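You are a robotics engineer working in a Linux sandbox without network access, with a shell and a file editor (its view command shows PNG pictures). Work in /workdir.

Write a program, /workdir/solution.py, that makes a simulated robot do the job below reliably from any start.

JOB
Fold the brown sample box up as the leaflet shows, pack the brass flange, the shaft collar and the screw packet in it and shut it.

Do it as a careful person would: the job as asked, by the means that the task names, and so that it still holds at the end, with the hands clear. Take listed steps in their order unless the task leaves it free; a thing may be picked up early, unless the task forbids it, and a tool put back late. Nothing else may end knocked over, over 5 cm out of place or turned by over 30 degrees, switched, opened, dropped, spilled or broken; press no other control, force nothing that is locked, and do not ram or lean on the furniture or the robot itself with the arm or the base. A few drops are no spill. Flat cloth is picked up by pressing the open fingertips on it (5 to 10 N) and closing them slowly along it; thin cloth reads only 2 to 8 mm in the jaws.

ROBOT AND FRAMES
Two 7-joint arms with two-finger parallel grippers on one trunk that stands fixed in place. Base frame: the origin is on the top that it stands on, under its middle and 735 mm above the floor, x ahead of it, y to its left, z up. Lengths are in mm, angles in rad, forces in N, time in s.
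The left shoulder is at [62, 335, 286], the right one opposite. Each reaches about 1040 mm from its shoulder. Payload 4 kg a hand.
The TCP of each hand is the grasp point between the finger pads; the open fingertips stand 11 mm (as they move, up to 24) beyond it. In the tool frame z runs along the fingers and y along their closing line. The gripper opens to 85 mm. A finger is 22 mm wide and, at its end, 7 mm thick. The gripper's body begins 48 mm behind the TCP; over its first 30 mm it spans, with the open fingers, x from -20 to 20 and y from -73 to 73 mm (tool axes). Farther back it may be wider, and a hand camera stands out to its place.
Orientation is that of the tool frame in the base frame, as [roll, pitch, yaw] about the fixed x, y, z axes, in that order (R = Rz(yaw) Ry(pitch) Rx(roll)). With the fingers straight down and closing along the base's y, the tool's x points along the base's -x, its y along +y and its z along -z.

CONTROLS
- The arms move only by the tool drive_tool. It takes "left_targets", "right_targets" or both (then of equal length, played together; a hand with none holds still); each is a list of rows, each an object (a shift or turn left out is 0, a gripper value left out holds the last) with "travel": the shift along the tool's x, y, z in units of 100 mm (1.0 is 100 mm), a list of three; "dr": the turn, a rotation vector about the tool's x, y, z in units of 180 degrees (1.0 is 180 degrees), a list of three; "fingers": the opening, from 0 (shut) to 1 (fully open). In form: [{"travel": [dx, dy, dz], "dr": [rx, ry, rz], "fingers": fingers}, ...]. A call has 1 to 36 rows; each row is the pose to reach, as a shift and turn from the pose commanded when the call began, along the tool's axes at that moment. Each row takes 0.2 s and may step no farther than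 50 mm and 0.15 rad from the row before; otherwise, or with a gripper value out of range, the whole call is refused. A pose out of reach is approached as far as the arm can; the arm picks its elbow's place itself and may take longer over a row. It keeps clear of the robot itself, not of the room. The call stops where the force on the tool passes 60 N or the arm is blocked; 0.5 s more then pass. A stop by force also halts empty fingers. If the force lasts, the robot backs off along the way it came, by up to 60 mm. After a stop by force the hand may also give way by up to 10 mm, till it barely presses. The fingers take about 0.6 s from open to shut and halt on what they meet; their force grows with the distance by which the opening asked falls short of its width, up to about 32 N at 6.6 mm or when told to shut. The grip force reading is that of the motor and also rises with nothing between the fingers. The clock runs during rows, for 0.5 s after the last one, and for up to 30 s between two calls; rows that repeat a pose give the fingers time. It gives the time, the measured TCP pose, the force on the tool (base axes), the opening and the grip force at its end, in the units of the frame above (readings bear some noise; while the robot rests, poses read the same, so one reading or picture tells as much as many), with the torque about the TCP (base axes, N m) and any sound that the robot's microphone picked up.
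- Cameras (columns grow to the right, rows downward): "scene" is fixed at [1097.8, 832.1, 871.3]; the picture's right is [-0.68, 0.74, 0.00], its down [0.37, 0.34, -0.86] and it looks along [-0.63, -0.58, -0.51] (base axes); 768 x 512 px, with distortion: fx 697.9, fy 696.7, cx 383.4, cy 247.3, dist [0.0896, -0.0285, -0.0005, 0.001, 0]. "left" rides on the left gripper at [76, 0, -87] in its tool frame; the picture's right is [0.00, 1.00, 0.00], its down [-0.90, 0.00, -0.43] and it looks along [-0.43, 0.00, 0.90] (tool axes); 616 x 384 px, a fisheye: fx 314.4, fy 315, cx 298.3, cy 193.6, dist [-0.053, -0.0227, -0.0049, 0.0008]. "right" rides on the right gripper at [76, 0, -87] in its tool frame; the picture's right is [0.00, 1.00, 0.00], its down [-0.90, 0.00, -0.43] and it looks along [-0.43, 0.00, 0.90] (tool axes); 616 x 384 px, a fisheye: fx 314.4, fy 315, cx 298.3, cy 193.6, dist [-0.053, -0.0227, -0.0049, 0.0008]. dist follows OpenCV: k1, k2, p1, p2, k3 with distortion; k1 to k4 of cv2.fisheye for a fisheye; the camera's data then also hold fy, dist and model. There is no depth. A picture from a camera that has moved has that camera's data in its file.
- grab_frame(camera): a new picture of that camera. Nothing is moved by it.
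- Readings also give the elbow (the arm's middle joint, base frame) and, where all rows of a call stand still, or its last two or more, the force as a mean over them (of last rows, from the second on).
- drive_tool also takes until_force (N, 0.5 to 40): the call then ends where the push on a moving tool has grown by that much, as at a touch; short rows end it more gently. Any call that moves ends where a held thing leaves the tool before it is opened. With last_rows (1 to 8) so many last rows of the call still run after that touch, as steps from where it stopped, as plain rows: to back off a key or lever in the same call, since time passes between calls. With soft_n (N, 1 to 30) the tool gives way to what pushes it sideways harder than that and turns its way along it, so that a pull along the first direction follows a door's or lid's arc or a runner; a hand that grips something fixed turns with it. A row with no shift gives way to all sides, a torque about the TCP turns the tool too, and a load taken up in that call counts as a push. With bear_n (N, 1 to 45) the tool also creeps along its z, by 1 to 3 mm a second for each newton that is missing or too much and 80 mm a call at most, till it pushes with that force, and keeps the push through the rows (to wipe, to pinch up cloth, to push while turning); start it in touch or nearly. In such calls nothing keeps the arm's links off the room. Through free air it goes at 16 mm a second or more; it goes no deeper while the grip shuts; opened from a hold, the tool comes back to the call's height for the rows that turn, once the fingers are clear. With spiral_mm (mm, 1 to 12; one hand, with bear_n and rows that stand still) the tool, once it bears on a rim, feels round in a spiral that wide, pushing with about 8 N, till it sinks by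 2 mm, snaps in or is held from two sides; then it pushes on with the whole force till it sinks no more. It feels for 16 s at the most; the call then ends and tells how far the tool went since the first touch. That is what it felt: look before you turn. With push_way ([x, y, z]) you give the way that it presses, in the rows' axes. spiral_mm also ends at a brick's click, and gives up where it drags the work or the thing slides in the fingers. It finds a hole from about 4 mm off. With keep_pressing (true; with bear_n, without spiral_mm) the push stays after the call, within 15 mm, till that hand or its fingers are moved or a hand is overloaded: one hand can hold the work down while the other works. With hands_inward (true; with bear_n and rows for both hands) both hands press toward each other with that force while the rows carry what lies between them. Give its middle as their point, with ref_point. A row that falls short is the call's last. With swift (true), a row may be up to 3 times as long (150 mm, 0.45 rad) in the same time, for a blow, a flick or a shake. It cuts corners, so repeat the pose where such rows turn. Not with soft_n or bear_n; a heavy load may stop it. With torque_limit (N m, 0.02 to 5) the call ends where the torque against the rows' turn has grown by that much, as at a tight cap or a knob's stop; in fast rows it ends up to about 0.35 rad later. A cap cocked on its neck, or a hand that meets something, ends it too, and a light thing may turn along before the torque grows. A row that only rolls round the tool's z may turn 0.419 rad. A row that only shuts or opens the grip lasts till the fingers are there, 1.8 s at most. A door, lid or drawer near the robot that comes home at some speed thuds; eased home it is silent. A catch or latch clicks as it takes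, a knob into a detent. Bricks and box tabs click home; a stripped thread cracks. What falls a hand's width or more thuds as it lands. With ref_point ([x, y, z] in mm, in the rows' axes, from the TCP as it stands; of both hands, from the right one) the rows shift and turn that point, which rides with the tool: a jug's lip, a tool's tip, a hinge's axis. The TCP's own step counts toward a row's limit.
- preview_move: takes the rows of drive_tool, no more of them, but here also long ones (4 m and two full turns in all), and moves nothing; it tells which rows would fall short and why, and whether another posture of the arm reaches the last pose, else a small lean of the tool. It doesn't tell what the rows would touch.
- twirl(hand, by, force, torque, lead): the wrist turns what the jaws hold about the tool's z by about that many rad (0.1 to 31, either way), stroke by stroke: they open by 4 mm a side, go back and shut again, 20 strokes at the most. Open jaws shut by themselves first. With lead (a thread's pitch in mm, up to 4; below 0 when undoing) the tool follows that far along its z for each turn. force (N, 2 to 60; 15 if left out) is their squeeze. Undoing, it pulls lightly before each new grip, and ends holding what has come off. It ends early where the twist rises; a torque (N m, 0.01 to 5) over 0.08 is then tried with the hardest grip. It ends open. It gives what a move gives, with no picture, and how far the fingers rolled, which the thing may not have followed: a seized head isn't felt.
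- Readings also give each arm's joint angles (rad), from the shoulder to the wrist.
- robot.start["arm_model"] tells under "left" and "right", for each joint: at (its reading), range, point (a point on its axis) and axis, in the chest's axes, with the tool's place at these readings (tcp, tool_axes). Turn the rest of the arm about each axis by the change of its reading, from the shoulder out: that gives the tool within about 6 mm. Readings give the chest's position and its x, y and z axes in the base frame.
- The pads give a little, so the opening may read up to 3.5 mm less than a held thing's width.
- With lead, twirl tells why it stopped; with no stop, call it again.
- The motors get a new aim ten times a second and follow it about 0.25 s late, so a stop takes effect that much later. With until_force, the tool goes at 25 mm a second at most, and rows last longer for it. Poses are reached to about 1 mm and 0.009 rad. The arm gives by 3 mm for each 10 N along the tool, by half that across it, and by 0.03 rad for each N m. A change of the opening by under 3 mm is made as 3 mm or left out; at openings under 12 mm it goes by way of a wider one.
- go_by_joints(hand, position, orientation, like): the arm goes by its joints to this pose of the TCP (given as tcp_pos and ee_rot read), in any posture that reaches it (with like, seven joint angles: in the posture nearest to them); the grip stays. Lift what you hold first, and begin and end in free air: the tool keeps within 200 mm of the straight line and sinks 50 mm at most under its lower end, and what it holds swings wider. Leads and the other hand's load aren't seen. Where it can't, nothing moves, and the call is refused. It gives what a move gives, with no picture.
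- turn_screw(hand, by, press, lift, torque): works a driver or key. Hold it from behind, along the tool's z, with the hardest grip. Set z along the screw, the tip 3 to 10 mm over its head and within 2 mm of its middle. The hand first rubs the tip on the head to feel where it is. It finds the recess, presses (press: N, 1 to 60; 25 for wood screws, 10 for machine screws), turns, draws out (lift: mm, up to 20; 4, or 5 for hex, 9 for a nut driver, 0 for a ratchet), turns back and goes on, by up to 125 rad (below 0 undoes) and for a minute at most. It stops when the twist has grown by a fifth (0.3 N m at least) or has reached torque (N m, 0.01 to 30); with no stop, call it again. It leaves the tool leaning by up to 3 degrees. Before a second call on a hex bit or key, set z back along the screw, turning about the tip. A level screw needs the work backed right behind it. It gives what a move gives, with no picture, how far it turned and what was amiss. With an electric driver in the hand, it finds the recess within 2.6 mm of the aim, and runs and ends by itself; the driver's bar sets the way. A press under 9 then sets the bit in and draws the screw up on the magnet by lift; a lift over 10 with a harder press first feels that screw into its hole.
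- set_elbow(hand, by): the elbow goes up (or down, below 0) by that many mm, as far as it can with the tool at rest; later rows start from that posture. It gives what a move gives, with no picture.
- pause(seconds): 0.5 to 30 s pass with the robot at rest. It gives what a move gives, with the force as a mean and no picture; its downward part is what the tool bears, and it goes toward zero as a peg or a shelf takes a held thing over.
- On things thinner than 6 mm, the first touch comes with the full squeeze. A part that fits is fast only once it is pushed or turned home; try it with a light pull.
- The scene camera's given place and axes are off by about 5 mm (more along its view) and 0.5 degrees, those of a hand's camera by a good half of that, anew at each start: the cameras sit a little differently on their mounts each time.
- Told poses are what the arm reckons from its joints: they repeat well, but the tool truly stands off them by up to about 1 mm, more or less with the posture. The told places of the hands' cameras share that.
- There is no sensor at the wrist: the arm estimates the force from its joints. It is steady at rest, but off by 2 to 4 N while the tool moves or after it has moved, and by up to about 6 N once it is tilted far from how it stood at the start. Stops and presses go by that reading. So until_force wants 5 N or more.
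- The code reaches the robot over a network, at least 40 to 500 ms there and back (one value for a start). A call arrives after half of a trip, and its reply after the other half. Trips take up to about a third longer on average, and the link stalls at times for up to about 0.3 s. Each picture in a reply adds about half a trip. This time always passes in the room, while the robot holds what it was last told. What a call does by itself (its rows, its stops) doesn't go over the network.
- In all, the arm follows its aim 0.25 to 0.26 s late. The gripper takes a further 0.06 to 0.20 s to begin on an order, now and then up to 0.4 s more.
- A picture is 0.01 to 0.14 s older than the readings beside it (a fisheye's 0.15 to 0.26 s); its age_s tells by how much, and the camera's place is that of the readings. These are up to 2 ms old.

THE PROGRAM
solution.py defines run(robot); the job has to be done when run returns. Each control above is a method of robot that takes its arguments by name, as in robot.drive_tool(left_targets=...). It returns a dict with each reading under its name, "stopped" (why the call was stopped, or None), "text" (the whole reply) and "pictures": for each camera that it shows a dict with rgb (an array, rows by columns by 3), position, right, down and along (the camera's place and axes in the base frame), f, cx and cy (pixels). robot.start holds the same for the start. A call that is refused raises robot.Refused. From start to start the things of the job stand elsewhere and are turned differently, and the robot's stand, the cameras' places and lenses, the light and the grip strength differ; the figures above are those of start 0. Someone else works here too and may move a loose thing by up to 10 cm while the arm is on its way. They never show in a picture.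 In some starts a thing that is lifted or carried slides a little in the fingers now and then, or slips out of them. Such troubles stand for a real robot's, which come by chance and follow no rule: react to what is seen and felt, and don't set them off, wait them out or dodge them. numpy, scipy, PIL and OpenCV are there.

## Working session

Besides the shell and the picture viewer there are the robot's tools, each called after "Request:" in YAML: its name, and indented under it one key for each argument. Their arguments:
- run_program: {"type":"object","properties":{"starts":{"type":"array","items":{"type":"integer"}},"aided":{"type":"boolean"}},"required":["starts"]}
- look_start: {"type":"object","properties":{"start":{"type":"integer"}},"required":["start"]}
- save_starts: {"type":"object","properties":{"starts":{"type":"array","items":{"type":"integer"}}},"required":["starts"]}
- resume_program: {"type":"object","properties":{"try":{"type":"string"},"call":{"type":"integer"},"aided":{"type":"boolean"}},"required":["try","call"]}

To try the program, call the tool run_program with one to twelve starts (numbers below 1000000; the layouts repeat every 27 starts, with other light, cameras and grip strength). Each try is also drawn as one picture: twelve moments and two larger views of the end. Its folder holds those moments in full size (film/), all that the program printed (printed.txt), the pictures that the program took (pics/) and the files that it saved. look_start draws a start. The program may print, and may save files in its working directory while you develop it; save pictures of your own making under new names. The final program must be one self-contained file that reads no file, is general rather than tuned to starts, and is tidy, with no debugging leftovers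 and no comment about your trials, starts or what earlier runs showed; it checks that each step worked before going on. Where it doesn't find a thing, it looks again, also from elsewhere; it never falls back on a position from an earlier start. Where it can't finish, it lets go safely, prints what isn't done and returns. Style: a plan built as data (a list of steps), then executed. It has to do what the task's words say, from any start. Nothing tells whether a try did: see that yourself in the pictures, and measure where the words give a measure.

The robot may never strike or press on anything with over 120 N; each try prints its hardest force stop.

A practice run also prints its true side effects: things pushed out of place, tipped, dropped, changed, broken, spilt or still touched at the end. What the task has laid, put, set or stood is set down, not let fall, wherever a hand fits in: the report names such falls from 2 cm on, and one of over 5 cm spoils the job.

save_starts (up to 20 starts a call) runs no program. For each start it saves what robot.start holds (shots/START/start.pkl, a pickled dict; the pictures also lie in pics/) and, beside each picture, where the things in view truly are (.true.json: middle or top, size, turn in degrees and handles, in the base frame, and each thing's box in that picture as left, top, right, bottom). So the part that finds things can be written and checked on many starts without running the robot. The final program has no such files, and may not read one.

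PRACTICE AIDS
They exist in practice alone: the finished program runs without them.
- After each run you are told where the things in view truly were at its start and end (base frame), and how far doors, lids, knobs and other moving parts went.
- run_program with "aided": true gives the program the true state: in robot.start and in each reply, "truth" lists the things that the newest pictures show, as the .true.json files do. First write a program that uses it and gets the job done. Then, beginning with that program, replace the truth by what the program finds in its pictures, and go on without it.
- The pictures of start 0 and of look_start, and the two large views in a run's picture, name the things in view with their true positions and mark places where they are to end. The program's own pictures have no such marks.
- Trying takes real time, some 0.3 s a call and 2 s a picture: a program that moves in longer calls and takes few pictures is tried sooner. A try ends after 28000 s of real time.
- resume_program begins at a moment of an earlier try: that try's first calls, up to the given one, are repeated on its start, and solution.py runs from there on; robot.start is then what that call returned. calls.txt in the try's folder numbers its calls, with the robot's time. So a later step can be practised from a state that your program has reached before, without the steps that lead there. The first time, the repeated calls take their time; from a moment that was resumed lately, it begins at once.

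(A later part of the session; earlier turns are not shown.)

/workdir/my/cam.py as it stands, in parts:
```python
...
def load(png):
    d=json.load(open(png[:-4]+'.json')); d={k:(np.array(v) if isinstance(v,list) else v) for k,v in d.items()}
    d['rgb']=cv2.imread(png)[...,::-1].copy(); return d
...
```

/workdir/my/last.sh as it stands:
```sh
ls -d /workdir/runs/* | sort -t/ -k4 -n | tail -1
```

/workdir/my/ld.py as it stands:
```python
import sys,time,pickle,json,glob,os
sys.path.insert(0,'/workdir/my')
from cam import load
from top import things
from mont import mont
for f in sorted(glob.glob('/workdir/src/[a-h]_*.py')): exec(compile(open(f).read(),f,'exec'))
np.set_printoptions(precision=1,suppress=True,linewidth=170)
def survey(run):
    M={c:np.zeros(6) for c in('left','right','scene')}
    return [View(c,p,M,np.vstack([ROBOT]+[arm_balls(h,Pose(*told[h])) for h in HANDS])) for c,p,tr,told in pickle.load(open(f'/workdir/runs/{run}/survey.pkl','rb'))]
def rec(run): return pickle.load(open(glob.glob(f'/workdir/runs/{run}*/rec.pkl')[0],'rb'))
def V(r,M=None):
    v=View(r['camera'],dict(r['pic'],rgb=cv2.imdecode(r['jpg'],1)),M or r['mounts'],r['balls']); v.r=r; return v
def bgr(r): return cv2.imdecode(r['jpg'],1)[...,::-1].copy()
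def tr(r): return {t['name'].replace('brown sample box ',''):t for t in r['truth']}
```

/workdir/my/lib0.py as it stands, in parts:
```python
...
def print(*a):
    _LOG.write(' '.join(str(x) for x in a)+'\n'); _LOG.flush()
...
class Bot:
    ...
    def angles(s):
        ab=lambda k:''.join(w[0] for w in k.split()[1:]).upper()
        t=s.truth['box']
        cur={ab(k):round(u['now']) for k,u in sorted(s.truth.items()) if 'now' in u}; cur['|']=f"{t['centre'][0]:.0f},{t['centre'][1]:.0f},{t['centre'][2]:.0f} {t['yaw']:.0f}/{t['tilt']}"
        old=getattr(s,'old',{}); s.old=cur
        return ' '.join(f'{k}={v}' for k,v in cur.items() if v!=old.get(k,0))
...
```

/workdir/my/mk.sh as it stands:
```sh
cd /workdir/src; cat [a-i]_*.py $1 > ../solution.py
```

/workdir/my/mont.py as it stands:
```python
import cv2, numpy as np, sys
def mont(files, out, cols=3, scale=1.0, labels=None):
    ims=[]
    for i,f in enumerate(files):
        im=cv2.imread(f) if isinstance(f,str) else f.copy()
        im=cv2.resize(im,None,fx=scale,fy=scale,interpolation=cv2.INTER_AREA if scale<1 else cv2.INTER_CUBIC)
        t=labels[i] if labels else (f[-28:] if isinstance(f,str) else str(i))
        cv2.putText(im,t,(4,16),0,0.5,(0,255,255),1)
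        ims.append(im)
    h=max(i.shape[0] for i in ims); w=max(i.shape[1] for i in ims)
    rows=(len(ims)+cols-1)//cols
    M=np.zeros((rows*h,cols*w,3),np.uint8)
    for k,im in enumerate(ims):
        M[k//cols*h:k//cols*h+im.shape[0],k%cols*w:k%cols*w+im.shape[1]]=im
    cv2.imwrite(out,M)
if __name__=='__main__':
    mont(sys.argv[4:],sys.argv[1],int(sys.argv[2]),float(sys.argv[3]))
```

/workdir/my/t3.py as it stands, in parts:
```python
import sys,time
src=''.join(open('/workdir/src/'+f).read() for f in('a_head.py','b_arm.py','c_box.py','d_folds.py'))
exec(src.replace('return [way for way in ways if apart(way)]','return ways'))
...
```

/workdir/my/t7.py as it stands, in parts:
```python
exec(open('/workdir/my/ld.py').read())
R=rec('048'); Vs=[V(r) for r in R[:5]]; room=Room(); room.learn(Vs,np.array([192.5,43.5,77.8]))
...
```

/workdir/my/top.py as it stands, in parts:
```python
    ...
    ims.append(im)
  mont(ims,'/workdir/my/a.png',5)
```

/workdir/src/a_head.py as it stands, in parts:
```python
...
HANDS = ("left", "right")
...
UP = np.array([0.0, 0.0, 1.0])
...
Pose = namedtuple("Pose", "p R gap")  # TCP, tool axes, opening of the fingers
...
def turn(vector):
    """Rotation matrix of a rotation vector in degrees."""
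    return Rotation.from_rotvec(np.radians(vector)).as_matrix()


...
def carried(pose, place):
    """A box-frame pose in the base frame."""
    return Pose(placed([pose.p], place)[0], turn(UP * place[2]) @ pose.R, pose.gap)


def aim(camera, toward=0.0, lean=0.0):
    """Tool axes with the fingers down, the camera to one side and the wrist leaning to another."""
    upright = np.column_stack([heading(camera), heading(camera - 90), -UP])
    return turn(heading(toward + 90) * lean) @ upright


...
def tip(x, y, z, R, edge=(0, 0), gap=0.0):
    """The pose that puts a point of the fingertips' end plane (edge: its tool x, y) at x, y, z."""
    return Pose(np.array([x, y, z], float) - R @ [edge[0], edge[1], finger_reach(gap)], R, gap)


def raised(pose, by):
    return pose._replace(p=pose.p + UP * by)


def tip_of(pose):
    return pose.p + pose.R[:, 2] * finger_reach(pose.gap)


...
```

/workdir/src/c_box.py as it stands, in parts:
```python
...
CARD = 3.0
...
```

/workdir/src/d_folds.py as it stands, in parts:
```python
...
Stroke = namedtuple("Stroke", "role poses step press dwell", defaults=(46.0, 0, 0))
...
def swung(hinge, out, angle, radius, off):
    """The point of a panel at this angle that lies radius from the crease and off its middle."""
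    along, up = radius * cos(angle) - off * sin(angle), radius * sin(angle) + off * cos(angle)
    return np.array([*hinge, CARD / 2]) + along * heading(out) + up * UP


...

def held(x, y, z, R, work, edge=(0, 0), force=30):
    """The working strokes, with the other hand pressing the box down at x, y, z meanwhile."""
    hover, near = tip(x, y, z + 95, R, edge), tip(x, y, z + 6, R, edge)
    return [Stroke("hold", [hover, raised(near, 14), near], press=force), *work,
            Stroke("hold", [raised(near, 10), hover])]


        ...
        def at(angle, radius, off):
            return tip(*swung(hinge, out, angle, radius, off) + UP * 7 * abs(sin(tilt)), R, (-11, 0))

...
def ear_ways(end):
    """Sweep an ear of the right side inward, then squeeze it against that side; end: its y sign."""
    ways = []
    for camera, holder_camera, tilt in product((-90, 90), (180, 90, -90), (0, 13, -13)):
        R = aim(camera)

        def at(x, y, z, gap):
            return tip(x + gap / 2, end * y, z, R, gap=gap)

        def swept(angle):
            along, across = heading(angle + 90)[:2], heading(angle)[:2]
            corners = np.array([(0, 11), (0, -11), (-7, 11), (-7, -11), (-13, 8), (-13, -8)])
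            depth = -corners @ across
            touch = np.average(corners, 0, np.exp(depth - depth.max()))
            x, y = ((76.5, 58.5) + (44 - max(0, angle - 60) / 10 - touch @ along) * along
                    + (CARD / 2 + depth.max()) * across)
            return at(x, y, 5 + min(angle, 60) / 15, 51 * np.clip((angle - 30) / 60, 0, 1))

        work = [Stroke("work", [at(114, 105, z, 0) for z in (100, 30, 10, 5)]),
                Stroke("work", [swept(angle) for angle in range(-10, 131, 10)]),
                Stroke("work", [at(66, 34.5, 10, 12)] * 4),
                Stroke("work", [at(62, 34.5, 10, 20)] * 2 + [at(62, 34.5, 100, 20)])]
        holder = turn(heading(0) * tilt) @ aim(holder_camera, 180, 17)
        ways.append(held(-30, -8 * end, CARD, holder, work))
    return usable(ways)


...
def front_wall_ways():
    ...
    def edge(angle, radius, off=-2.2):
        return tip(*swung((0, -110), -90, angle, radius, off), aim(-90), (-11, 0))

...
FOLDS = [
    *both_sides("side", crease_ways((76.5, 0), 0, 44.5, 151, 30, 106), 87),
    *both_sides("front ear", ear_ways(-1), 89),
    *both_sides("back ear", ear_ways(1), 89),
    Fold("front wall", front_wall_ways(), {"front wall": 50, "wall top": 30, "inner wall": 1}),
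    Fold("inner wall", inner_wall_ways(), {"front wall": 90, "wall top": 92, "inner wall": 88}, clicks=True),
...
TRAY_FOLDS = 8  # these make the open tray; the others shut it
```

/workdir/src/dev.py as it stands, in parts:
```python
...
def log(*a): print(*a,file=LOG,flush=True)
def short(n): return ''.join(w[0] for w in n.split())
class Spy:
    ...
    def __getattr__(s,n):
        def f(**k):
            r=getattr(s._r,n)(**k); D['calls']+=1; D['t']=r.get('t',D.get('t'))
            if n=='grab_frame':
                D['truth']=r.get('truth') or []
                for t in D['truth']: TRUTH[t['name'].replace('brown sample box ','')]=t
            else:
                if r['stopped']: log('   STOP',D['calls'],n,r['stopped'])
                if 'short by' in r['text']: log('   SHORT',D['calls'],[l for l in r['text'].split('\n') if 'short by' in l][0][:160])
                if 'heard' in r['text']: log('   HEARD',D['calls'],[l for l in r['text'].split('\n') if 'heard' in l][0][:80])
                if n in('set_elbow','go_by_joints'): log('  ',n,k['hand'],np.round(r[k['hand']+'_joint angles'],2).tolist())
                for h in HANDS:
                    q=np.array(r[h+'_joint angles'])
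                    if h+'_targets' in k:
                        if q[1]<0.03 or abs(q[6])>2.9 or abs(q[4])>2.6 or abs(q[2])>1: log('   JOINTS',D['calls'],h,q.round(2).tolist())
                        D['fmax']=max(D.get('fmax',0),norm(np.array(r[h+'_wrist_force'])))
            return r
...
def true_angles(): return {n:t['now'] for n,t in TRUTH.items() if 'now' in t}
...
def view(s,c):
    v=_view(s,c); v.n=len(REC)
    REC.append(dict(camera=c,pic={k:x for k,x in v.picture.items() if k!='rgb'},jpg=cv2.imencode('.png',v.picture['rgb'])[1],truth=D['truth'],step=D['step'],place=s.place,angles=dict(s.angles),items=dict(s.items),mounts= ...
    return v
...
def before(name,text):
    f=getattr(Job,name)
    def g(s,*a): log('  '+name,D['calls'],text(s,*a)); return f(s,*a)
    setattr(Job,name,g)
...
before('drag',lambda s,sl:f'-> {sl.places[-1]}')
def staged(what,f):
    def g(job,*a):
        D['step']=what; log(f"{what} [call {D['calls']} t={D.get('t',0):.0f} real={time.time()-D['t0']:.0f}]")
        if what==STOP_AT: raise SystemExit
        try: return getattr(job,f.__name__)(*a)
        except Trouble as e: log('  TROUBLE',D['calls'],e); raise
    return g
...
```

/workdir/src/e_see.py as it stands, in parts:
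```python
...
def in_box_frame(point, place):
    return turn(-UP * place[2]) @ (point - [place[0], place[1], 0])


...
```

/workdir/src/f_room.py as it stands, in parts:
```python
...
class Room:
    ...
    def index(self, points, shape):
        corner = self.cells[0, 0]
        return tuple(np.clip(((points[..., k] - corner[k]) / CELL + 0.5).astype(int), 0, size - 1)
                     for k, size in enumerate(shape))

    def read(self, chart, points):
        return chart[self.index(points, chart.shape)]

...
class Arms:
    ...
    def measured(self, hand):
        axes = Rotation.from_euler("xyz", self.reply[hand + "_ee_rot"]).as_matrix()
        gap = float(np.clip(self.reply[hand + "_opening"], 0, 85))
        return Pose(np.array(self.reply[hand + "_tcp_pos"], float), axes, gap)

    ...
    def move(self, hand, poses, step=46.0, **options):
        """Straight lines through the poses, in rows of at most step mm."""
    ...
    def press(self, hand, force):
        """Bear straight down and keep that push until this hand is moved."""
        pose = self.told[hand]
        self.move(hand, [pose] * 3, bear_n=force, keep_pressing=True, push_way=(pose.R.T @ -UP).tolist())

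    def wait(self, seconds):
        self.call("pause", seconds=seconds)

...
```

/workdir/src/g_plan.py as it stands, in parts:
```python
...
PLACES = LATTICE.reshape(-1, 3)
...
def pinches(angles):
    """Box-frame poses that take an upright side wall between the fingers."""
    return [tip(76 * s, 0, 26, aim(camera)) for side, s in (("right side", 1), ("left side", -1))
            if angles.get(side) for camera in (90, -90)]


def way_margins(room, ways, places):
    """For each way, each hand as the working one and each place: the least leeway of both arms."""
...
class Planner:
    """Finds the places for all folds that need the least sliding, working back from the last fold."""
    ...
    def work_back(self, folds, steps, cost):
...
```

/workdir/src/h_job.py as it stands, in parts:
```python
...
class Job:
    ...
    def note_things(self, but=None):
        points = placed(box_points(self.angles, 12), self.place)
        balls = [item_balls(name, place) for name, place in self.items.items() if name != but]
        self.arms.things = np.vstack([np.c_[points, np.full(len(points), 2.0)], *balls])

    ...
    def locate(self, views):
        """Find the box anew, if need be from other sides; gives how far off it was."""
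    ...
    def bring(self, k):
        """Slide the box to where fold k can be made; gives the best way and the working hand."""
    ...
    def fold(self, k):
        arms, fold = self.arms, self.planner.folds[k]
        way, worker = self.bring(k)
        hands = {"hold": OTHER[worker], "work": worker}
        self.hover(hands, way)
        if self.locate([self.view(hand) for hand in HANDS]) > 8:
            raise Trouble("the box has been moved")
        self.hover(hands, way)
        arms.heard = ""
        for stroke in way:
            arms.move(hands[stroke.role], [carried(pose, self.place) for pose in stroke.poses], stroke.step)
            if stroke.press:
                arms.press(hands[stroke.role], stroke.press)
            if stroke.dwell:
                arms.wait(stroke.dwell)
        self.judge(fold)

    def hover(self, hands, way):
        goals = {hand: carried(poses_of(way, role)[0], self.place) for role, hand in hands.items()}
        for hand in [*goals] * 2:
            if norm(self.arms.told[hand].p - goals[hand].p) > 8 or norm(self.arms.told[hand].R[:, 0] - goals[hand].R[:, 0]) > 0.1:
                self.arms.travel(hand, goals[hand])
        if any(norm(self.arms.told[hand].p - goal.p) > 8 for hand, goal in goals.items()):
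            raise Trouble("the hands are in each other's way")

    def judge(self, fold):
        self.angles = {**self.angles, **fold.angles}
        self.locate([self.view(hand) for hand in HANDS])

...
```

```bash
cd /workdir/src; python - <<'E'
import re
s=open('d_folds.py').read()
s=s.replace('''    hover, near = tip(x, y, z + 95, R, edge), tip(x, y, z + 6, R, edge)
    return [Stroke("hold", [hover, raised(near, 14), near], press=force), *work,
            Stroke("hold", [raised(near, 10), hover])]''','''    near = tip(x, y, z + 5 + corner_drop(R), R, edge)
    return [Stroke("hold", [raised(near, by) for by in (88, 50, 22, 8, 2, 0)], press=force), *work,
            Stroke("hold", [raised(near, 10), raised(near, 88)])]''')
s=s.replace('''def held(x, y''','''def corner_drop(R):
    """How far the lowest corner of the shut fingertips lies under their middle."""
    return 11 * abs(R[2, 0]) + 7 * abs(R[2, 1])


def held(x, y''')
s=s.replace('''work = [Stroke("work", [at(114, 105, z, 0) for z in (100, 30, 10, 5)]),
                Stroke("work", [swept(angle) for angle in range(-10, 131, 10)]),''','''work = [Stroke("work", [at(130, 96, z, 0) for z in (100, 60, 30, 12, 6)] + [swept(-25)]),
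                Stroke("work", [swept(angle) for angle in (-15, -10, -5, 0, 5, 10, 15, *range(20, 131, 10))]),''')
s=s.replace("ways.append(held(-30, -8 * end, CARD, holder, work))","ways.append(held(-40, -15 * end, CARD, holder, work, force=15))")
s=s.replace("return at(x, y, 5 + min(angle, 60) / 15,","return at(x, y, np.interp(angle, (-10, 20), (5, 9)),")
open('d_folds.py','w').write(s)
s=open('h_job.py').read()
s=s.replace('''        arms, fold = self.arms, self.planner.folds[k]
        way, worker = self.bring(k)
        hands =''','''        self.perform(*self.bring(k))
        self.judge(self.planner.folds[k])

    def perform(self, way, worker):
        arms = self.arms
        hands =''').replace('''                arms.wait(stroke.dwell)
        self.judge(fold)
''','''                arms.wait(stroke.dwell)
''')
open('h_job.py','w').write(s)
s=open('dev.py').read()
s=s[:s.index('def staged(')]+'''STATES={}
def staged(i,what,f):
    def g(job,*a):
        D['step']=what; log(f"{what} [call {D['calls']} t={D.get('t',0):.0f} real={time.time()-D['t0']:.0f}]")
        STATES[D['calls']]=pickle.dumps((i,{k:v for k,v in job.__dict__.items() if k not in('room','arms','planner','overviews')},{h:tuple(p) for h,p in job.arms.told.items()},D.get('plan'),TRUTH))
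        pickle.dump(STATES,open('states.pkl','wb'))
        if what==STOP_AT: raise SystemExit
        try: r=getattr(job,f.__name__)(*a)
        except Trouble as e: log('  TROUBLE',D['calls'],str(e)[:90]); raise
        if f.__name__=='lay_out':
            p=job.planner; pickle.dump((job.room.table.astype('f4'),job.room.tall.astype('f4'),job.room.field.astype('f2'),[f.name for f in p.folds],p.onward),open('plan.pkl','wb'))
        return r
    return g
STOP_AT=None
PLAN=[(w,staged(i,w,f),*a) for i,(w,f,*a) in enumerate(PLAN)]
_run=run
def run(robot):
    try: _run(Spy(robot))
    except SystemExit: pass
    finally: pickle.dump(REC,open('rec.pkl','wb'))
def resume0(robot,run,v,call):
    r=pickle.load(open(f'/workdir/runs/{run}/rec.pkl','rb'))[v]; j=Job(Spy(robot)); j.place,j.angles,j.items=r['place'],r['angles'],r['items']; j.mounts.update(r['mounts']); j.note_things(); D['calls']=call; return j
def resume(robot,run,call,replan=False):
    i,state,told,plan,truth=pickle.loads(pickle.load(open(f'/workdir/runs/{run}/states.pkl','rb'))[call]); TRUTH.update(truth)
    j=Job(Spy(robot)); j.__dict__.update(state); j.arms.told={h:Pose(*p) for h,p in told.items()}; D['calls']=call; D['plan']=plan or run; j.note_things()
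    j.room.table,j.room.tall,field,names,onward=pickle.load(open(f"/workdir/runs/{D['plan']}/plan.pkl",'rb')); j.room.field=field.astype('f4')
    p=j.planner=Planner.__new__(Planner); p.room,p.costs,p.grips,p.onward=j.room,{},{},onward
    folds=[next(f for f in FOLDS if f.name==n) for n in names]; p.work_back(folds,(),0)
    for k in range(len(folds)): p.grips[k]=list(product(HANDS,pinches(p.before[k]))) or [(None,None)]
    if replan: p.work_back(folds,range(max(0,PLAN[i][2] if 'fold the' in PLAN[i][0] else TRAY_FOLDS),len(folds)),np.zeros(len(PLACES)))
    return j,i
def go_on(run_name,call,stop=None,replan=False):
    def run(robot):
        global Job,PLAN,STOP_AT
        j,i=resume(robot,run_name,call,replan); Job=lambda r:j; PLAN=PLAN[i:]; STOP_AT=stop
        try: _run(None)
        except SystemExit: pass
        finally: pickle.dump(REC,open('rec.pkl','wb'))
    return run
def ang(): return ' '.join(f'{short(n)}={a:.0f}' for n,a in true_angles().items() if abs(a)>.4)
def tplace(): b=TRUTH['brown sample box']; return np.r_[b['centre'][:2],b['yaw']]
'''
s=s.replace("if n in('set_elbow','go_by_joints'): log('  ',n,k['hand'],np.round(r[k['hand']+'_joint angles'],2).tolist())","if n=='set_elbow': D['elbows']=D.get('elbows',0)+1\n                if n=='go_by_joints': log('  ',n,k['hand'],np.round(r[k['hand']+'_joint angles'],2).tolist())")
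s=s.replace("log('   STOP',D['calls'],n,r['stopped'])","log('   STOP',D['calls'],n,r['stopped'][:90])").replace("or abs(q[2])>1:","or abs(q[2])>1.3:")
open('dev.py','w').write(s)
E
cat > x1.py <<'E'
def run(robot):
    j=resume0(robot,'048_start24',32,127); A=j.arms
    for k,worker in (2,'left'),(3,'right'),(4,'left'),(5,'right'):
        ways=FOLDS[k].ways; m=way_margins(j.room,ways,j.place[None])[...,0]; i,w=np.unravel_index(np.argmax(m.clip(None,14)),m.shape)
        j.perform(ways[i],HANDS[w]); j.judge(FOLDS[k]); log(k,len(ways),i,w,m.max(),tplace(),D['calls'])
    pickle.dump(REC,open('rec.pkl','wb'))
E
cd ..; sh my/mk.sh "dev.py x1.py"
```

```text
(no output)
```

Request:
resume_program:
  try: "048_start24"
  call: 127
  aided: true

```text
start 24: the program ran to its end; ended at 475 s after 57 calls; force stops 0; side effects: sample flange on the floor; sample flange was dropped, not set down; picture: runs/050_start24/film.png
truly, at the start (base frame, mm): brown sample box middle [193.0, 45.0, 2.0], turned 78.0 degrees; brass flange middle [331.0, -127.0, 9.0], turned -163.0 degrees; brown sample box inside top [191.0, 46.0, 3.0], turned 78.0 degrees; shaft collar middle [108.0, -179.0, 9.0], turned -173.0 degrees; screw packet middle [186.0, 287.0, 9.0], turned -5.0 degrees; brown sample box right front ear middle [298.0, 124.0, 2.0], turned to -0.0 degrees (shut 90.0, open 0.0); brown sample box inner wall middle [325.0, 17.0, 2.0], turned to 0.0 degrees (shut 90.0, open 0.0); brown sample box left front ear middle [257.0, -70.0, 2.0], turned to -0.0 degrees (shut 90.0, open 0.0); brown sample box wall top middle [300.0, 22.0, 2.0], turned to -0.0 degrees (shut 90.0, open 0.0); brown sample box front wall middle [275.0, 28.0, 2.0], turned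 to -0.0 degrees (shut 90.0, open 0.0); brown sample box right side middle [213.0, 142.0, 2.0], turned to -0.0 degrees (shut 90.0, open 0.0); brown sample box left side middle [172.0, -52.0, 2.0], turned to -0.0 degrees (shut 90.0, open 0.0)
truly, at the end (base frame, mm): brown sample box middle [261.0, -38.0, 2.0], turned 161.0 degrees; brown sample box inside top [260.0, -39.0, 3.0], turned 161.0 degrees; shaft collar middle [340.0, -320.0, 9.0], turned 171.0 degrees; screw packet middle [186.0, 287.0, 9.0], turned -5.0 degrees; brown sample box left back ear middle [291.0, -111.0, 26.0], turned to 88.2 degrees (shut 90.0, open 0.0); brown sample box right side middle [186.0, -11.0, 24.0], turned to 83.4 degrees (shut 90.0, open 0.0); brown sample box left side middle [335.0, -64.0, 24.0], turned to 85.6 degrees (shut 90.0, open 0.0); brown sample box right front ear middle [233.0, 34.0, 27.0], turned to 89.3 degrees (shut 90.0, open 0.0); brown sample box right back ear middle [191.0, -75.0, 27.0], turned to 89.6 degrees (shut 90.0, open 0.0); brown sample box left front ear middle [328.0, 1.0, 26.0], turned to 88.0 degrees (shut 90.0, open 0.0); brown sample box front wall middle [289.0, 42.0, 2.0], turned to 0.0 degrees (shut 90.0, open 0.0); brown sample box back wall middle [233.0, -117.0, 2.0], turned to 0.0 degrees (shut 90.0, open 0.0); brown sample box wall top middle [298.0, 66.0, 2.0], turned to 0.0 degrees (shut 90.0, open 0.0); brown sample box inner wall middle [306.0, 90.0, 2.0], turned to -0.0 degrees (shut 90.0, open 0.0); brown sample box left lid wing middle [289.0, -224.0, 2.0], turned to 0.1 degrees (shut 90.0, open 0.0); brown sample box lid middle [206.0, -192.0, 2.0], turned to -0.0 degrees (shut 90.0, open 0.0)
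truly, parts that move: brown sample box right front ear turns from 90 (shut) to 0 (open) degrees: -0 at the start, -7.8 to 166.7 on the way, 89.3 at the end; brown sample box inner wall turns from 90 (shut) to 0 (open) degrees: 0 at the start, 0 to 0 on the way, -0 at the end; brown sample box left front ear turns from 90 (shut) to 0 (open) degrees: -0 at the start, -32.4 to 164.9 on the way, 88 at the end; brown sample box wall top turns from 90 (shut) to 0 (open) degrees: -0 at the start, -0 to -0 on the way, 0 at the end; brown sample box front wall turns from 90 (shut) to 0 (open) degrees: -0 at the start, -0 to 0.1 on the way, 0 at the end; brown sample box right side turns from 90 (shut) to 0 (open) degrees: -0 at the start, -0 to 87.9 on the way, 83.4 at the end; brown sample box left side turns from 90 (shut) to 0 (open) degrees: -0 at the start, -0 to 92.3 on the way, 85.6 at the end; brown sample box left back ear turns from 90 (shut) to 0 (open) degrees: -32.5 at the start, -32.5 to 165.1 on the way, 88.2 at the end
```

```bash
cat $(sh /workdir/my/last.sh)/log.txt
```

```text
  loc 131 v1 [259.5 -39.3 160.3] err [-0.5  0.7  0.3] moved 0.6  255/27/0.20
  loc 140 v3 [259.9 -39.4 160.3] err [-0.1 -0.4  0.3] moved 0.4  275/17/0.17
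  true {'ls': 92, 'rfe': 89, 'lbe': -32, 'lfe': -32, 'rs': 82, 'rbe': -7} 
  mine {'rs': 81, 'ls': 91, 'rfe': 88} fmax 16
2 18 0 0 13.923875939692607 [260. -39. 160.] 140
  loc 146 v5 [260.2 -39.4 160.2] err [ 0.2 -0.4  0.2] moved 0.5  248/9/0.19
  loc 155 v7 [260.5 -39.8 160. ] err [-0.5 -0.8  0. ] moved 0.6  258/8/0.20
  true {'ls': 85, 'rfe': 89, 'lbe': -32, 'lfe': 88, 'rs': 82, 'rbe': -7} 
  mine {'rs': 82, 'ls': 86, 'rfe': 89, 'lfe': 89} fmax 17
3 18 0 0 21.0 [261. -39. 160.] 155
  loc 161 v9 [260.  -38.6 160.1] err [-1.   0.4  0.1] moved 1.3  251/5/0.17
  loc 170 v11 [261.  -37.9 159.9] err [-0.   1.1 -0.1] moved 1.3  284/11/0.18
  true {'ls': 85, 'rfe': 89, 'lbe': -32, 'lfe': 88, 'rs': 83, 'rbe': 89} 
  mine {'rs': 83, 'ls': 86, 'rfe': 89, 'lfe': 90, 'rbe': 90} fmax 15
4 18 9 0 21.39086151123047 [261. -39. 160.] 170
  loc 175 v13 [261.  -38.4 159.9] err [-0.   0.6 -0.1] moved 0.5  240/7/0.20
  loc 184 v15 [260.8 -37.6 160.5] err [-0.2  0.4 -0.5] moved 1.7  264/0/0.19
  true {'ls': 85, 'rfe': 89, 'lbe': 88, 'lfe': 88, 'rs': 83, 'rbe': 89} 
  mine {'rs': 83, 'ls': 87, 'rfe': 90, 'lfe': 89, 'rbe': 91, 'lbe': 89} fmax 13
5 18 0 1 38.724128822557816 [261. -38. 161.] 184
```

```bash
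cd /workdir/runs; for r in 029 030 031 032; do echo == $r; cat ${r}_start20/log.txt | cut -c1-190 | tail -14; done; cat ../my/e14.py; tail -12 032_start20/solution.py
```

```text
== 029
#120 l [ 46.  -83.8  76.8]   F [ 0 -3  0] o50   FW=52 IW=62 LBE=83 LFE=84 LS=85 RBE=82 RFE=81 RS=82 WT=40 |=236,-2,1 85/0
#121 l [ 45.7 -60.   62.7] err [-1.3 -6.4  2.9] rot 1.4 F [  2 -12   4] o50   FW=69 IW=81 LFE=86 LS=84 RFE=85 RS=80 WT=21
#122 l [ 45.7 -49.8  51.3] err [-1.3 -2.   2.8]  F [ 2 -4  6] o44 c24  FW=77 IW=101 LFE=88 LS=88 RFE=88 RS=88
#123 l [ 46.  -45.8  38.4] err [-1.   3.3 -3.1]  F [-1  1  1] o32 c9  FW=88 IW=133 LFE=90 LS=90 RFE=90 RS=90 WT=10 |=236,-2,2 85/0
#124 l [ 45.5 -52.   36.3] err [-1.5  1.  -0.2]  F [1 1 0] o19 c12  BW=1 FW=90 IW=123 WT=40 |=236,-2,1 85/0
#125 l [ 45.8 -56.2  35.8] err [-1.2  1.8 -0.2]  F [-1  3  0] o9 c16  FW=91 IW=122 WT=57
#127 l [ 45.7 -56.3  35.6] err [-1.3  1.7  4.6]  F [ 0  4 10] o9 c16  IW=120 WT=59
#128 l [ 46.  -58.6  93.2]   F [ 0 -2  1] o24   BW=0 FW=52 IW=72 LFE=84 LS=86 RFE=81 RS=82 WT=31 |=237,-2,1 85/0
== 030
#78 l [  45.3 -139.1   66.7] err [ 0.3 -1.3  1.5]  F [ 2 -4  4]    FW=6 IW=18 WT=43 |=233,-3,1 85/0
#79 l [  44.7 -170.8  104.1]   F [ 0 -1  2]    FW=0 IW=5 WT=18
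#82 l [ 37.9 -99.8  57.8]   F [ 1 -4  3] o23   FW=9 IW=20 WT=57 |=233,-2,1 85/0
#83 l [  38.  -106.5   58.1]   F [ 1 -1  1] o3   IW=19 WT=62
#84 l [ 37.8 -60.4  96.2] err [-0.2 -1.8  2.8]  F [ 2 -6  5] o3   FW=86 IW=-9 WT=13
#86 l [ 37.9 -84.2 137.8]   F [ 2 -2  0] o30   FW=50 IW=1 WT=30
#89 l [ 45.2 -64.3 103.9]   F [ 0 -3 -1]    FW=75 IW=5 WT=41
#90 l [ 45.3 -36.9  90.1]   F [ 1 -3  2]    FW=91 IW=8 LFE=94 RFE=93 WT=52
#91 l [ 44.6 -24.5  74.7]   F [ 0 -4  4]  c16  IW=13 LFE=97 LS=87 RFE=96 RS=87 WT=74
#92 l [ 44.7 -20.8  60.9]   F [ 1 -3  4]  c6  IW=14 LFE=94 LS=90 RFE=94 RS=90 WT=96
#93 l [ 44.8 -24.8  46.6] err [-0.2  1.2  1.6]  F [1 0 5]  c7  IW=40 LFE=93 LS=91 RFE=93 RS=91 WT=98
#94 l [ 44.5 -33.6  42.4] err [-0.5  6.4  2.4]  F [ 0 10 11]  c6  FW=90 IW=58 LFE=90 RFE=90 |=235,-2,1 84/0
#95 l [ 44.  -37.4  42.3] err [-1.   9.6  2.3]  F [-1 15 12]  c4  FW=89 IW=60 |=237,-2,1 83/0
#97 l [ 45.6 -23.7 113.5] err [ 0.6  1.3 -0.5]  F [ 1 -2  1]  c22  FW=52 IW=31 LFE=89 LS=87 RFE=89 RS=88 WT=56
== 031
#100 l [ 41.5 -86.1  66.4]   F [ 0 -3  0] o56   FW=49 IW=35 LBE=89 LFE=89 LS=87 RBE=88 RFE=89 RS=88 WT=66 |=237,-1,1 83/0
#101 l [ 41.5 -57.3  61.1] err [-0.5 -4.6  1.3] rot 1.1 F [ 0 -8 -1] o54   FW=72 IW=40 WT=60
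#102 l [ 41.7 -53.3  54.2] err [-0.3 -4.1  2.4]  F [ 3 -8  3] o48   FW=70 IW=60 LS=89 RS=89 WT=59 |=236,-1,1 84/0
#103 l [ 41.8 -48.6  49.3] err [-0.2 -0.1  4.1]  F [ 2 -2 10] o41 c21  FW=78 IW=102 LFE=91 LS=90 RFE=91 RS=90 WT=26 |=235,-1,1 84/0
#104 l [ 41.6 -48.8  39.9]   F [2 0 1] o26 c7 ['stopped in row 2 (left hand): the held thing left the tool; the commanded pose is now the measured one'] FW=87 IW=104 LFE=89 RFE=89 WT=49 |=23
#105 l [ 41.7 -50.7  39. ]   F [1 1 2] o24 c9  FW=88 LFE=90 RFE=90 WT=54
#106 l [ 41.8 -51.8  39.3]   F [1 2 1] o20 c11  FW=89 IW=106 LS=89 WT=57
#107 l [ 42.3 -53.9  39.2]   F [2 2 1] o14 c13  FW=90 IW=111 WT=60
#108 l [ 42.3 -56.   39. ] err [ 0.3  1.5 -0.9]  F [1 3 2] o10 c15  IW=116 WT=64
#109 l [ 42.1 -56.3  39. ] err [ 0.1  1.7 -1. ]  F [2 3 2] o9 c15  RS=89 |=236,-1,1 83/0
#110 l [ 42.4 -58.2 112.7]   F [ 0 -2  1] o26   FW=52 IW=64 LFE=89 LS=87 RFE=89 RS=88 WT=37 |=236,-2,1 83/0
== 032
#113 r [-53.4 -58.   78.2]   F [1 0 0]  c18  FW=90 IW=116 LBE=89 LFE=90 LS=89 RBE=88 RFE=90 RS=89 WT=64 |=237,-1,2 83/0
#114 r [-53.  -57.6  76. ] err [0.2 0.4 3.4]  F [ 0  0 11]  c17  IW=112 WT=68
#115 r [-52.9 -57.4  74.9] err [0.3 0.6 5.3]  F [-2  3 18]  c16  IW=102 WT=78
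#116 r [-53.1 -57.5  74.2] err [0.1 0.5 7.6]  F [-4  3 24]  c16  IW=101 WT=79
#117 r [-53.2 -57.6  74. ] err [ 0.   0.4 10.4]  F [-4  3 31]  c16 ['heard: click, click'] IW=100 WT=80 |=237,-1,2 83/1
#118 r [-53.2 -57.8  73.8] err [ 0.1  0.2 13.2]  F [-5  4 40]  c17  |=237,-1,3 84/1
#119 l [ 41.6 -57.8  40.1] err [-0.4 -1.8  0.3]  F [ 1 -4  2] o12 c15  BW=-1 FW=89 IW=88 WT=92 |=236,-1,3 84/1
#120 l [ 41.9 -55.1  40.1]   F [ 1 -4  1] o16 c15  LS=90 RS=90 WT=93
#121 l [ 41.7 -57.1  40.2]   F [ 0 -5  1] o12 c15  FW=90 IW=87 |=236,-1,2 84/1
#122 r [-53.7 -57.4  88.9] err [ -0.5   0.6 -13.7]  F [-1 -1  1]    BW=0 FW=89 WT=92 |=235,-2,2 85/0
#123 l [ 41.7 -58.  113.2]   F [ 1 -2  1] o26 c14  
BASE=98
def run(robot):
    j=Job(robot); b=j.b; h='left'; x=42
    def I(y,z,w,l): Q=j.R(0,-90,l); return j.P(x,y,z,Q,(0,np.sign(Q[:,1]@j.D(90))*w/2),g=w/85)
    j.mv(h,[I(-30,110,55,15),I(-62,95,55,30)],v=0)
    j.mv(h,[I(-58,75,55,30),I(-52,64,55,30)])
    j.mv(h,[I(-36,60,53,30),I(-21,55,50,30)])
    j.mv(h,[I(-20,47,48,25),I(-21,40,45,20)])
    j.mv(h,[I(-23,33,42,15),I(-26,27,38,10)])
    j.mv(h,[I(-30,21,33,5),I(-35,17,28,0)])
    j.mv(h,[I(-39,16,24,0)]*2)
    j.mv(h,[I(-43,16,20,0)]*2)
    j.mv(h,[I(-48,16,14,0)]*2)
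    j.mv(h,[I(-54,16,7,0)]*3)
    j.mv(h,[I(-58,16,0,0)]*3)
    j.mv(h,[I(-45,16,26,0)]*3+[I(-45,90,26,0)]); b.shot(h)
    j=Job(robot); b=j.b; h='left'; x=42
    def I(y,z,w,l): Q=j.R(0,-90,l); return j.P(x,y,z,Q,(0,np.sign(Q[:,1]@j.D(90))*w/2),g=w/85)
    j.up('right',100)
    R=j.R(180,180,20)
    j.go('right',j.P(-45,-58,85,R)); j.mv('right',[j.P(-45,-58,56,R)])
    for z in(50,47,44,41,38):
        j.mv('right',[j.P(-45,-58,z,R)]*2)
    j.mv(h,[I(-50,16,12,0)]*3)
    j.mv(h,[I(-46,16,16,0)]*3)
    j.mv(h,[I(-50,16,12,0)]*3)
    j.mv('right',[j.P(-45,-58,80,R)])
    j.mv(h,[I(-45,16,26,0)]*3+[I(-45,90,26,0)]); b.shot(h)
```

```bash
cd /workdir/src; python - <<'E'
s=open('d_folds.py').read()
s=s.replace("return tip(*swung((0, -110), -90, angle, radius, off), aim(-90), (-11, 0))","return tip(*swung((42, -110), -90, angle, radius, off), aim(-90), (-11, 0))")
open('d_folds.py','w').write(s)
E
cat >> dev.py <<'E'
def watch(j,k,fine=(),upto=None,pick=None):
    ways=FOLDS[k].ways; m=way_margins(j.room,ways,j.place[None])[...,0]; i,w=pick or np.unravel_index(np.argmax(m.clip(None,14)),m.shape)
    way=ways[i]; A=j.arms; hands={'work':HANDS[w],'hold':HANDS[1-w]}; j.hover(hands,way); log(FOLDS[k].name,len(ways),i,w,'%.0f'%m.max())
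    play(j,hands,way[:upto],fine); return hands
def play(j,hands,way,fine=()):
    A=j.arms; old={}
    for n,st in enumerate(way):
        h=hands[st.role]; P=[carried(p,j.place) for p in st.poses]
        for part in ([[p] for p in P] if n in fine else [P]):
            try: A.move(h,part,st.step)
            except Trouble as e: log('TROUBLE',str(e)[:60])
            F=turn(-UP*j.place[2])@A.reply[h+'_wrist_force']; o=A.reply[h+'_opening']; t=in_box_frame(tip_of(A.measured(h)),j.place)
            if st.role=='work' or not st.press:
                j.view(hands['work']); now={short(a):round(b) for a,b in true_angles().items()}; now['|']=str(tplace().astype(int))
                log(f"#{D['calls']} s{n}{st.role[0]} v{len(REC)-1}",t.round().astype(int),'F',F.round().astype(int),f'o{o:.0f}',' '.join(f'{a}={b}' for a,b in now.items() if old.get(a,0)!=b)); old=now
        if st.press: A.press(h,st.press)
        if st.dwell: A.wait(st.dwell)
def saving(f):
    def run(robot):
        try: f(robot)
        finally: pickle.dump(REC,open('rec.pkl','wb'))
    return run
E
cat > x1.py <<'E'
@saving
def run(robot):
    j=resume0(robot,'050_start24',15,184); j.angles.update(FOLDS[5].angles); j.locate([j.view(h) for h in HANDS])
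    watch(j,6); j.judge(FOLDS[6])
    watch(j,7); j.judge(FOLDS[7])
E
cd ..; sh my/mk.sh "dev.py x1.py"
```

```text
(no output)
```

Request:
resume_program:
  try: "050_start24"
  call: 184
  aided: true

```text
start 24: the program crashed; ended at 650 s after 78 calls; force stops 0; side effects: sample flange on the floor; sample flange was dropped, not set down; picture: runs/051_start24/film.png
truly, at the start (base frame, mm): brown sample box middle [193.0, 45.0, 2.0], turned 78.0 degrees; brass flange middle [331.0, -127.0, 9.0], turned -163.0 degrees; brown sample box inside top [191.0, 46.0, 3.0], turned 78.0 degrees; shaft collar middle [108.0, -179.0, 9.0], turned -173.0 degrees; screw packet middle [186.0, 287.0, 9.0], turned -5.0 degrees; brown sample box right front ear middle [298.0, 124.0, 2.0], turned to -0.0 degrees (shut 90.0, open 0.0); brown sample box inner wall middle [325.0, 17.0, 2.0], turned to 0.0 degrees (shut 90.0, open 0.0); brown sample box left front ear middle [257.0, -70.0, 2.0], turned to -0.0 degrees (shut 90.0, open 0.0); brown sample box wall top middle [300.0, 22.0, 2.0], turned to -0.0 degrees (shut 90.0, open 0.0); brown sample box front wall middle [275.0, 28.0, 2.0], turned to -0.0 degrees (shut 90.0, open 0.0); brown sample box right side middle [213.0, 142.0, 2.0], turned to -0.0 degrees (shut 90.0, open 0.0); brown sample box left side middle [172.0, -52.0, 2.0], turned to -0.0 degrees (shut 90.0, open 0.0)
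truly, at the end (base frame, mm): brown sample box middle [257.0, -104.0, 7.0], turned 171.0 degrees; brown sample box inside top [257.0, -105.0, 9.0], turned 171.0 degrees; shaft collar middle [340.0, -320.0, 9.0], turned 171.0 degrees; screw packet middle [186.0, 287.0, 9.0], turned -5.0 degrees; brown sample box inner wall middle [272.0, 0.0, 56.0], turned to 51.3 degrees (shut 90.0, open 0.0); brown sample box left side middle [331.0, -115.0, 33.0], turned to 91.9 degrees (shut 90.0, open 0.0); brown sample box right front ear middle [214.0, -36.0, 30.0], turned to 88.1 degrees (shut 90.0, open 0.0); brown sample box left front ear middle [312.0, -52.0, 28.0], turned to 88.1 degrees (shut 90.0, open 0.0); brown sample box right back ear middle [192.0, -151.0, 34.0], turned to 89.3 degrees (shut 90.0, open 0.0); brown sample box left back ear middle [296.0, -169.0, 34.0], turned to 87.8 degrees (shut 90.0, open 0.0); brown sample box right side middle [177.0, -90.0, 26.0], turned to 78.9 degrees (shut 90.0, open 0.0); brown sample box wall top middle [272.0, -3.0, 31.0], turned to 4.5 degrees (shut 90.0, open 0.0); brown sample box front wall middle [269.0, -24.0, 17.0], turned to 35.8 degrees (shut 90.0, open 0.0); brown sample box back wall middle [243.0, -187.0, 11.0], turned to -0.5 degrees (shut 90.0, open 0.0); brown sample box lid middle [231.0, -265.0, 13.0], turned to -0.4 degrees (shut 90.0, open 0.0); brown sample box left lid wing middle [318.0, -282.0, 17.0], turned to 0.6 degrees (shut 90.0, open 0.0)
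truly, parts that move: brown sample box right front ear turns from 90 (shut) to 0 (open) degrees: -0 at the start, -7.8 to 166.7 on the way, 88.1 at the end; brown sample box inner wall turns from 90 (shut) to 0 (open) degrees: 0 at the start, 0 to 102.8 on the way, 51.3 at the end; brown sample box left front ear turns from 90 (shut) to 0 (open) degrees: -0 at the start, -32.4 to 164.9 on the way, 88.1 at the end; brown sample box wall top turns from 90 (shut) to 0 (open) degrees: -0 at the start, -0.8 to 13.9 on the way, 4.5 at the end; brown sample box front wall turns from 90 (shut) to 0 (open) degrees: -0 at the start, -0.2 to 90.6 on the way, 35.8 at the end; brown sample box right side turns from 90 (shut) to 0 (open) degrees: -0 at the start, -0 to 87.9 on the way, 78.9 at the end; brown sample box left side turns from 90 (shut) to 0 (open) degrees: -0 at the start, -0 to 92.3 on the way, 91.9 at the end; brown sample box left back ear turns from 90 (shut) to 0 (open) degrees: -32.5 at the start, -32.5 to 165.1 on the way, 87.8 at the end
Traceback (most recent call last):
  File "solution.py", line 1602, in run
    try: f(robot)
         ~^^^^^^^
  File "solution.py", line 1609, in run
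    watch(j,7); j.judge(FOLDS[7])
                ~~~~~~~^^^^^^^^^^
  File "solution.py", line 1532, in judge
    try: _judge(s,fold)
         ~~~~~~^^^^^^^^
  File "solution.py", line 1425, in judge
    self.locate([self.view(hand) for hand in HANDS])
    ~~~~~~~~~~~^^^^^^^^^^^^^^^^^^^^^^^^^^^^^^^^^^^^^
  File "solution.py", line 1522, in g
    r=f(s,*a); after(s,r,*a); return r
  File "solution.py", line 1189, in locate
    raise Trouble("the box is not to be seen")
<run_path>.Trouble: the box is not to be seen
```

```bash
cat $(sh /workdir/my/last.sh)/log.txt
```

```text
  loc 186 v1 [260.8 -37.7 160.5] err [-0.2  0.3 -0.5] moved 1.6  267/2/0.19
front wall 6 4 0 44
#194 s1w v2 [ -43 -178    0] F [0 0 5] o0 lbe=88 rs=83 ls=86 rfe=89 rbe=90 lfe=88 |=[261 -38 161]
#196 s2w v3 [ -43 -170    0] F [ 1 -6  5] o0 
#198 s3w v4 [ -44 -140   44] F [ 1 -6  8] o0 wt=12 iw=58 |=[261 -38 160]
#200 s4w v5 [ -36 -136    7] F [-1  0  2] o60 wt=2 iw=27
#202 s5w v6 [ -35 -111   34] F [ 0 -7  2] o3 fw=11 wt=13 iw=67
#204 s6w v7 [-35 -60  74] F [ 2 -6 13] o3 rfe=90 lfe=90 fw=91 wt=-1 iw=1
#207 s7w v8 [-35 -85 124] F [1 1 1] o30 rfe=89 lfe=88 fw=52 wt=4 iw=22 |=[261 -39 160]
#209 s8h v9 [25 25 88] F [ 2 -1  1] o0 
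  loc 211 v11 [260.4 -38.3 160.2] err [-0.6  0.7  0.2] moved 1.0  268/3/0.27
  true {'lbe': 88, 'rs': 83, 'ls': 85, 'rfe': 89, 'rbe': 89, 'lfe': 88, 'fw': 51, 'wt': 3, 'iw': 22} 
  mine {'rs': 82, 'ls': 87, 'rfe': 90, 'lfe': 90, 'rbe': 91, 'lbe': 89, 'fw': 48, 'wt': 28, 'iw': 0} fmax 25
inner wall 6 4 0 25
#217 s1w v12 [-52 -22  38] F [ 8 10 41] o0 lbe=88 rs=81 ls=85 rfe=89 rbe=90 lfe=90 fw=89 wt=14 iw=103 |=[261 -39 160]
#219 s2w v13 [-50 -81  61] F [ 0 -1  2] o55 rs=78 lfe=88 fw=52 wt=5 iw=53 |=[261 -38 160]
#221 s3w v14 [-52 -56  27] F [ 2 -3 20] o41 ls=90 lfe=89 fw=78 wt=6 iw=66 |=[261 -39 160]
#223 s4h v15 [31 28 88] F [ 2  0 -2] o0 
   STOP 224 drive_tool stopped in row 8 (left hand): the held thing left the tool; the commanded pose is now the 
TROUBLE the right hand was stopped: stopped in row 8 (left hand): th
#225 s5h v16 [ 48 -58  34] F [ 2 -1 -1] o0 rs=79 ls=92 rfe=88 rbe=89 lfe=88 fw=22 bw=-2 wt=5 iw=62 |=[ 255 -103  170]
#227 s6w v17 [-50 -57  17] F [0 1 3] o14 iw=59 llw=1 |=[ 256 -105  170]
#229 s7h v18 [ 49 -58 100] F [ 2 -2 -2] o0 |=[ 257 -105  171]
#231 s8w v19 [-51 -59 101] F [ 1 -1 -1] o26 fw=36 bw=0 wt=4 iw=51 |=[ 257 -104  171]
  true {'lbe': 87, 'rs': 78, 'ls': 91, 'rfe': 88, 'rbe': 89, 'lfe': 88, 'fw': 35, 'wt': 4, 'iw': 51} 
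  mine {'rs': 82, 'ls': 87, 'rfe': 90, 'lfe': 90, 'rbe': 91, 'lbe': 89, 'fw': 90, 'wt': 92, 'iw': 88} fmax 43
```

```bash
cd /workdir; cat > my/vw.py <<'E'
import sys; A=sys.argv[1:]; sys.argv=sys.argv[:1]
exec(open('/workdir/my/ld.py').read())
R=rec(A[0]); ims=[]
for a in A[1:]:
    im=bgr(R[int(a)]); cv2.putText(im,a,(8,24),0,.8,(0,255,255),2); ims.append(im)
n=2 if len(ims)<=4 else 3
while len(ims)%n: ims.append(0*ims[0])
cv2.imwrite('/workdir/my/a.png',np.vstack([np.hstack(ims[i:i+n]) for i in range(0,len(ims),n)]))
E
python my/vw.py 051 8 12 13 14; python - <<'E'
exec(open('/workdir/my/ld.py').read())
r=rec('051')[12]
for t in r['truth']: print({k:v for k,v in t.items() if k not in('box',)})
E
```

```text
{'name': 'brown sample box', 'centre': [261.0, -39.0, 1.0], 'size': [153.0, 123.0, 3.0], 'yaw': 160.0, 'tilt': 0, 'foot_top_z': [0.0, 3.0]}
{'name': 'brass flange', 'centre': [421.0, -179.0, -726.0], 'size': [44.0, 44.0, 18.0], 'yaw': -65.0, 'tilt': 0, 'foot_top_z': [-735.0, -717.0]}
{'name': 'brown sample box inside', 'top': [260.0, -40.0, 3.0], 'size': [126.0, 86.0], 'yaw': 160.0}
{'name': 'shaft collar', 'centre': [340.0, -320.0, 9.0], 'size': [40.0, 40.0, 17.0], 'yaw': 171.0, 'tilt': 0, 'foot_top_z': [0.0, 17.0]}
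{'name': 'screw packet', 'centre': [186.0, 287.0, 9.0], 'size': [55.0, 36.0, 18.0], 'yaw': -5.0, 'tilt': 0, 'foot_top_z': [0.0, 18.0]}
{'name': 'brown sample box right back ear', 'centre': [189.0, -75.0, 28.0], 'handles': [[208.0, -81.0, 27.0]], 'moves': 'turns', 'axis': [-0.15, 0.05, 0.99], 'pivot': [166.0, -66.0, 24.0], 'now': 89.6, 'shut_open': [90.0, 0.0]}
{'name': 'brown sample box left front ear', 'centre': [328.0, -1.0, 26.0], 'handles': [[306.0, 7.0, 19.0]], 'moves': 'turns', 'axis': [0.08, -0.03, 1.0], 'pivot': [354.0, -11.0, 25.0], 'now': 89.5, 'shut_open': [90.0, 0.0]}
{'name': 'brown sample box left side', 'centre': [335.0, -65.0, 24.0], 'moves': 'turns', 'axis': [-0.34, -0.94, 0.0], 'pivot': [333.0, -65.0, 1.0], 'now': 85.2, 'shut_open': [90.0, 0.0]}
{'name': 'brown sample box right side', 'centre': [186.0, -11.0, 24.0], 'moves': 'turns', 'axis': [0.34, 0.94, 0.0], 'pivot': [189.0, -12.0, 1.0], 'now': 80.8, 'shut_open': [90.0, 0.0]}
{'name': 'brown sample box inner wall', 'centre': [275.0, -1.0, 43.0], 'handles': [[270.0, -12.0, 37.0]], 'moves': 'turns', 'axis': [0.94, -0.34, 0.0], 'pivot': [281.0, 18.0, 53.0], 'now': 102.8, 'shut_open': [90.0, 0.0]}
{'name': 'brown sample box wall top', 'centre': [282.0, 19.0, 50.0], 'moves': 'turns', 'axis': [0.94, -0.34, 0.0], 'pivot': [282.0, 20.0, 47.0], 'now': 13.9, 'shut_open': [90.0, 0.0]}
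{'name': 'brown sample box back wall', 'centre': [232.0, -118.0, 1.0], 'moves': 'turns', 'axis': [-0.94, 0.34, 0.0], 'pivot': [240.0, -96.0, 1.0], 'now': 0.3, 'shut_open': [90.0, 0.0]}
{'name': 'brown sample box front wall', 'centre': [282.0, 20.0, 24.0], 'moves': 'turns', 'axis': [0.94, -0.34, 0.0], 'pivot': [282.0, 19.0, 2.0], 'now': 89.4, 'shut_open': [90.0, 0.0]}
{'name': 'brown sample box right front ear', 'centre': [232.0, 34.0, 28.0], 'handles': [[253.0, 27.0, 28.0]], 'moves': 'turns', 'axis': [0.15, -0.05, -0.99], 'pivot': [205.0, 44.0, 24.0], 'now': 89.4, 'shut_open': [90.0, 0.0]}
{'name': 'brown sample box left back ear', 'centre': [291.0, -112.0, 26.0], 'handles': [[272.0, -106.0, 18.0]], 'moves': 'turns', 'axis': [-0.08, 0.03, -1.0], 'pivot': [315.0, -120.0, 25.0], 'now': 88.1, 'shut_open': [90.0, 0.0]}
{'name': 'brown sample box lid', 'centre': [205.0, -192.0, 2.0], 'moves': 'turns', 'axis': [-0.94, 0.34, 0.0], 'pivot': [225.0, -139.0, 2.0], 'now': -0.0, 'shut_open': [90.0, 0.0]}
```

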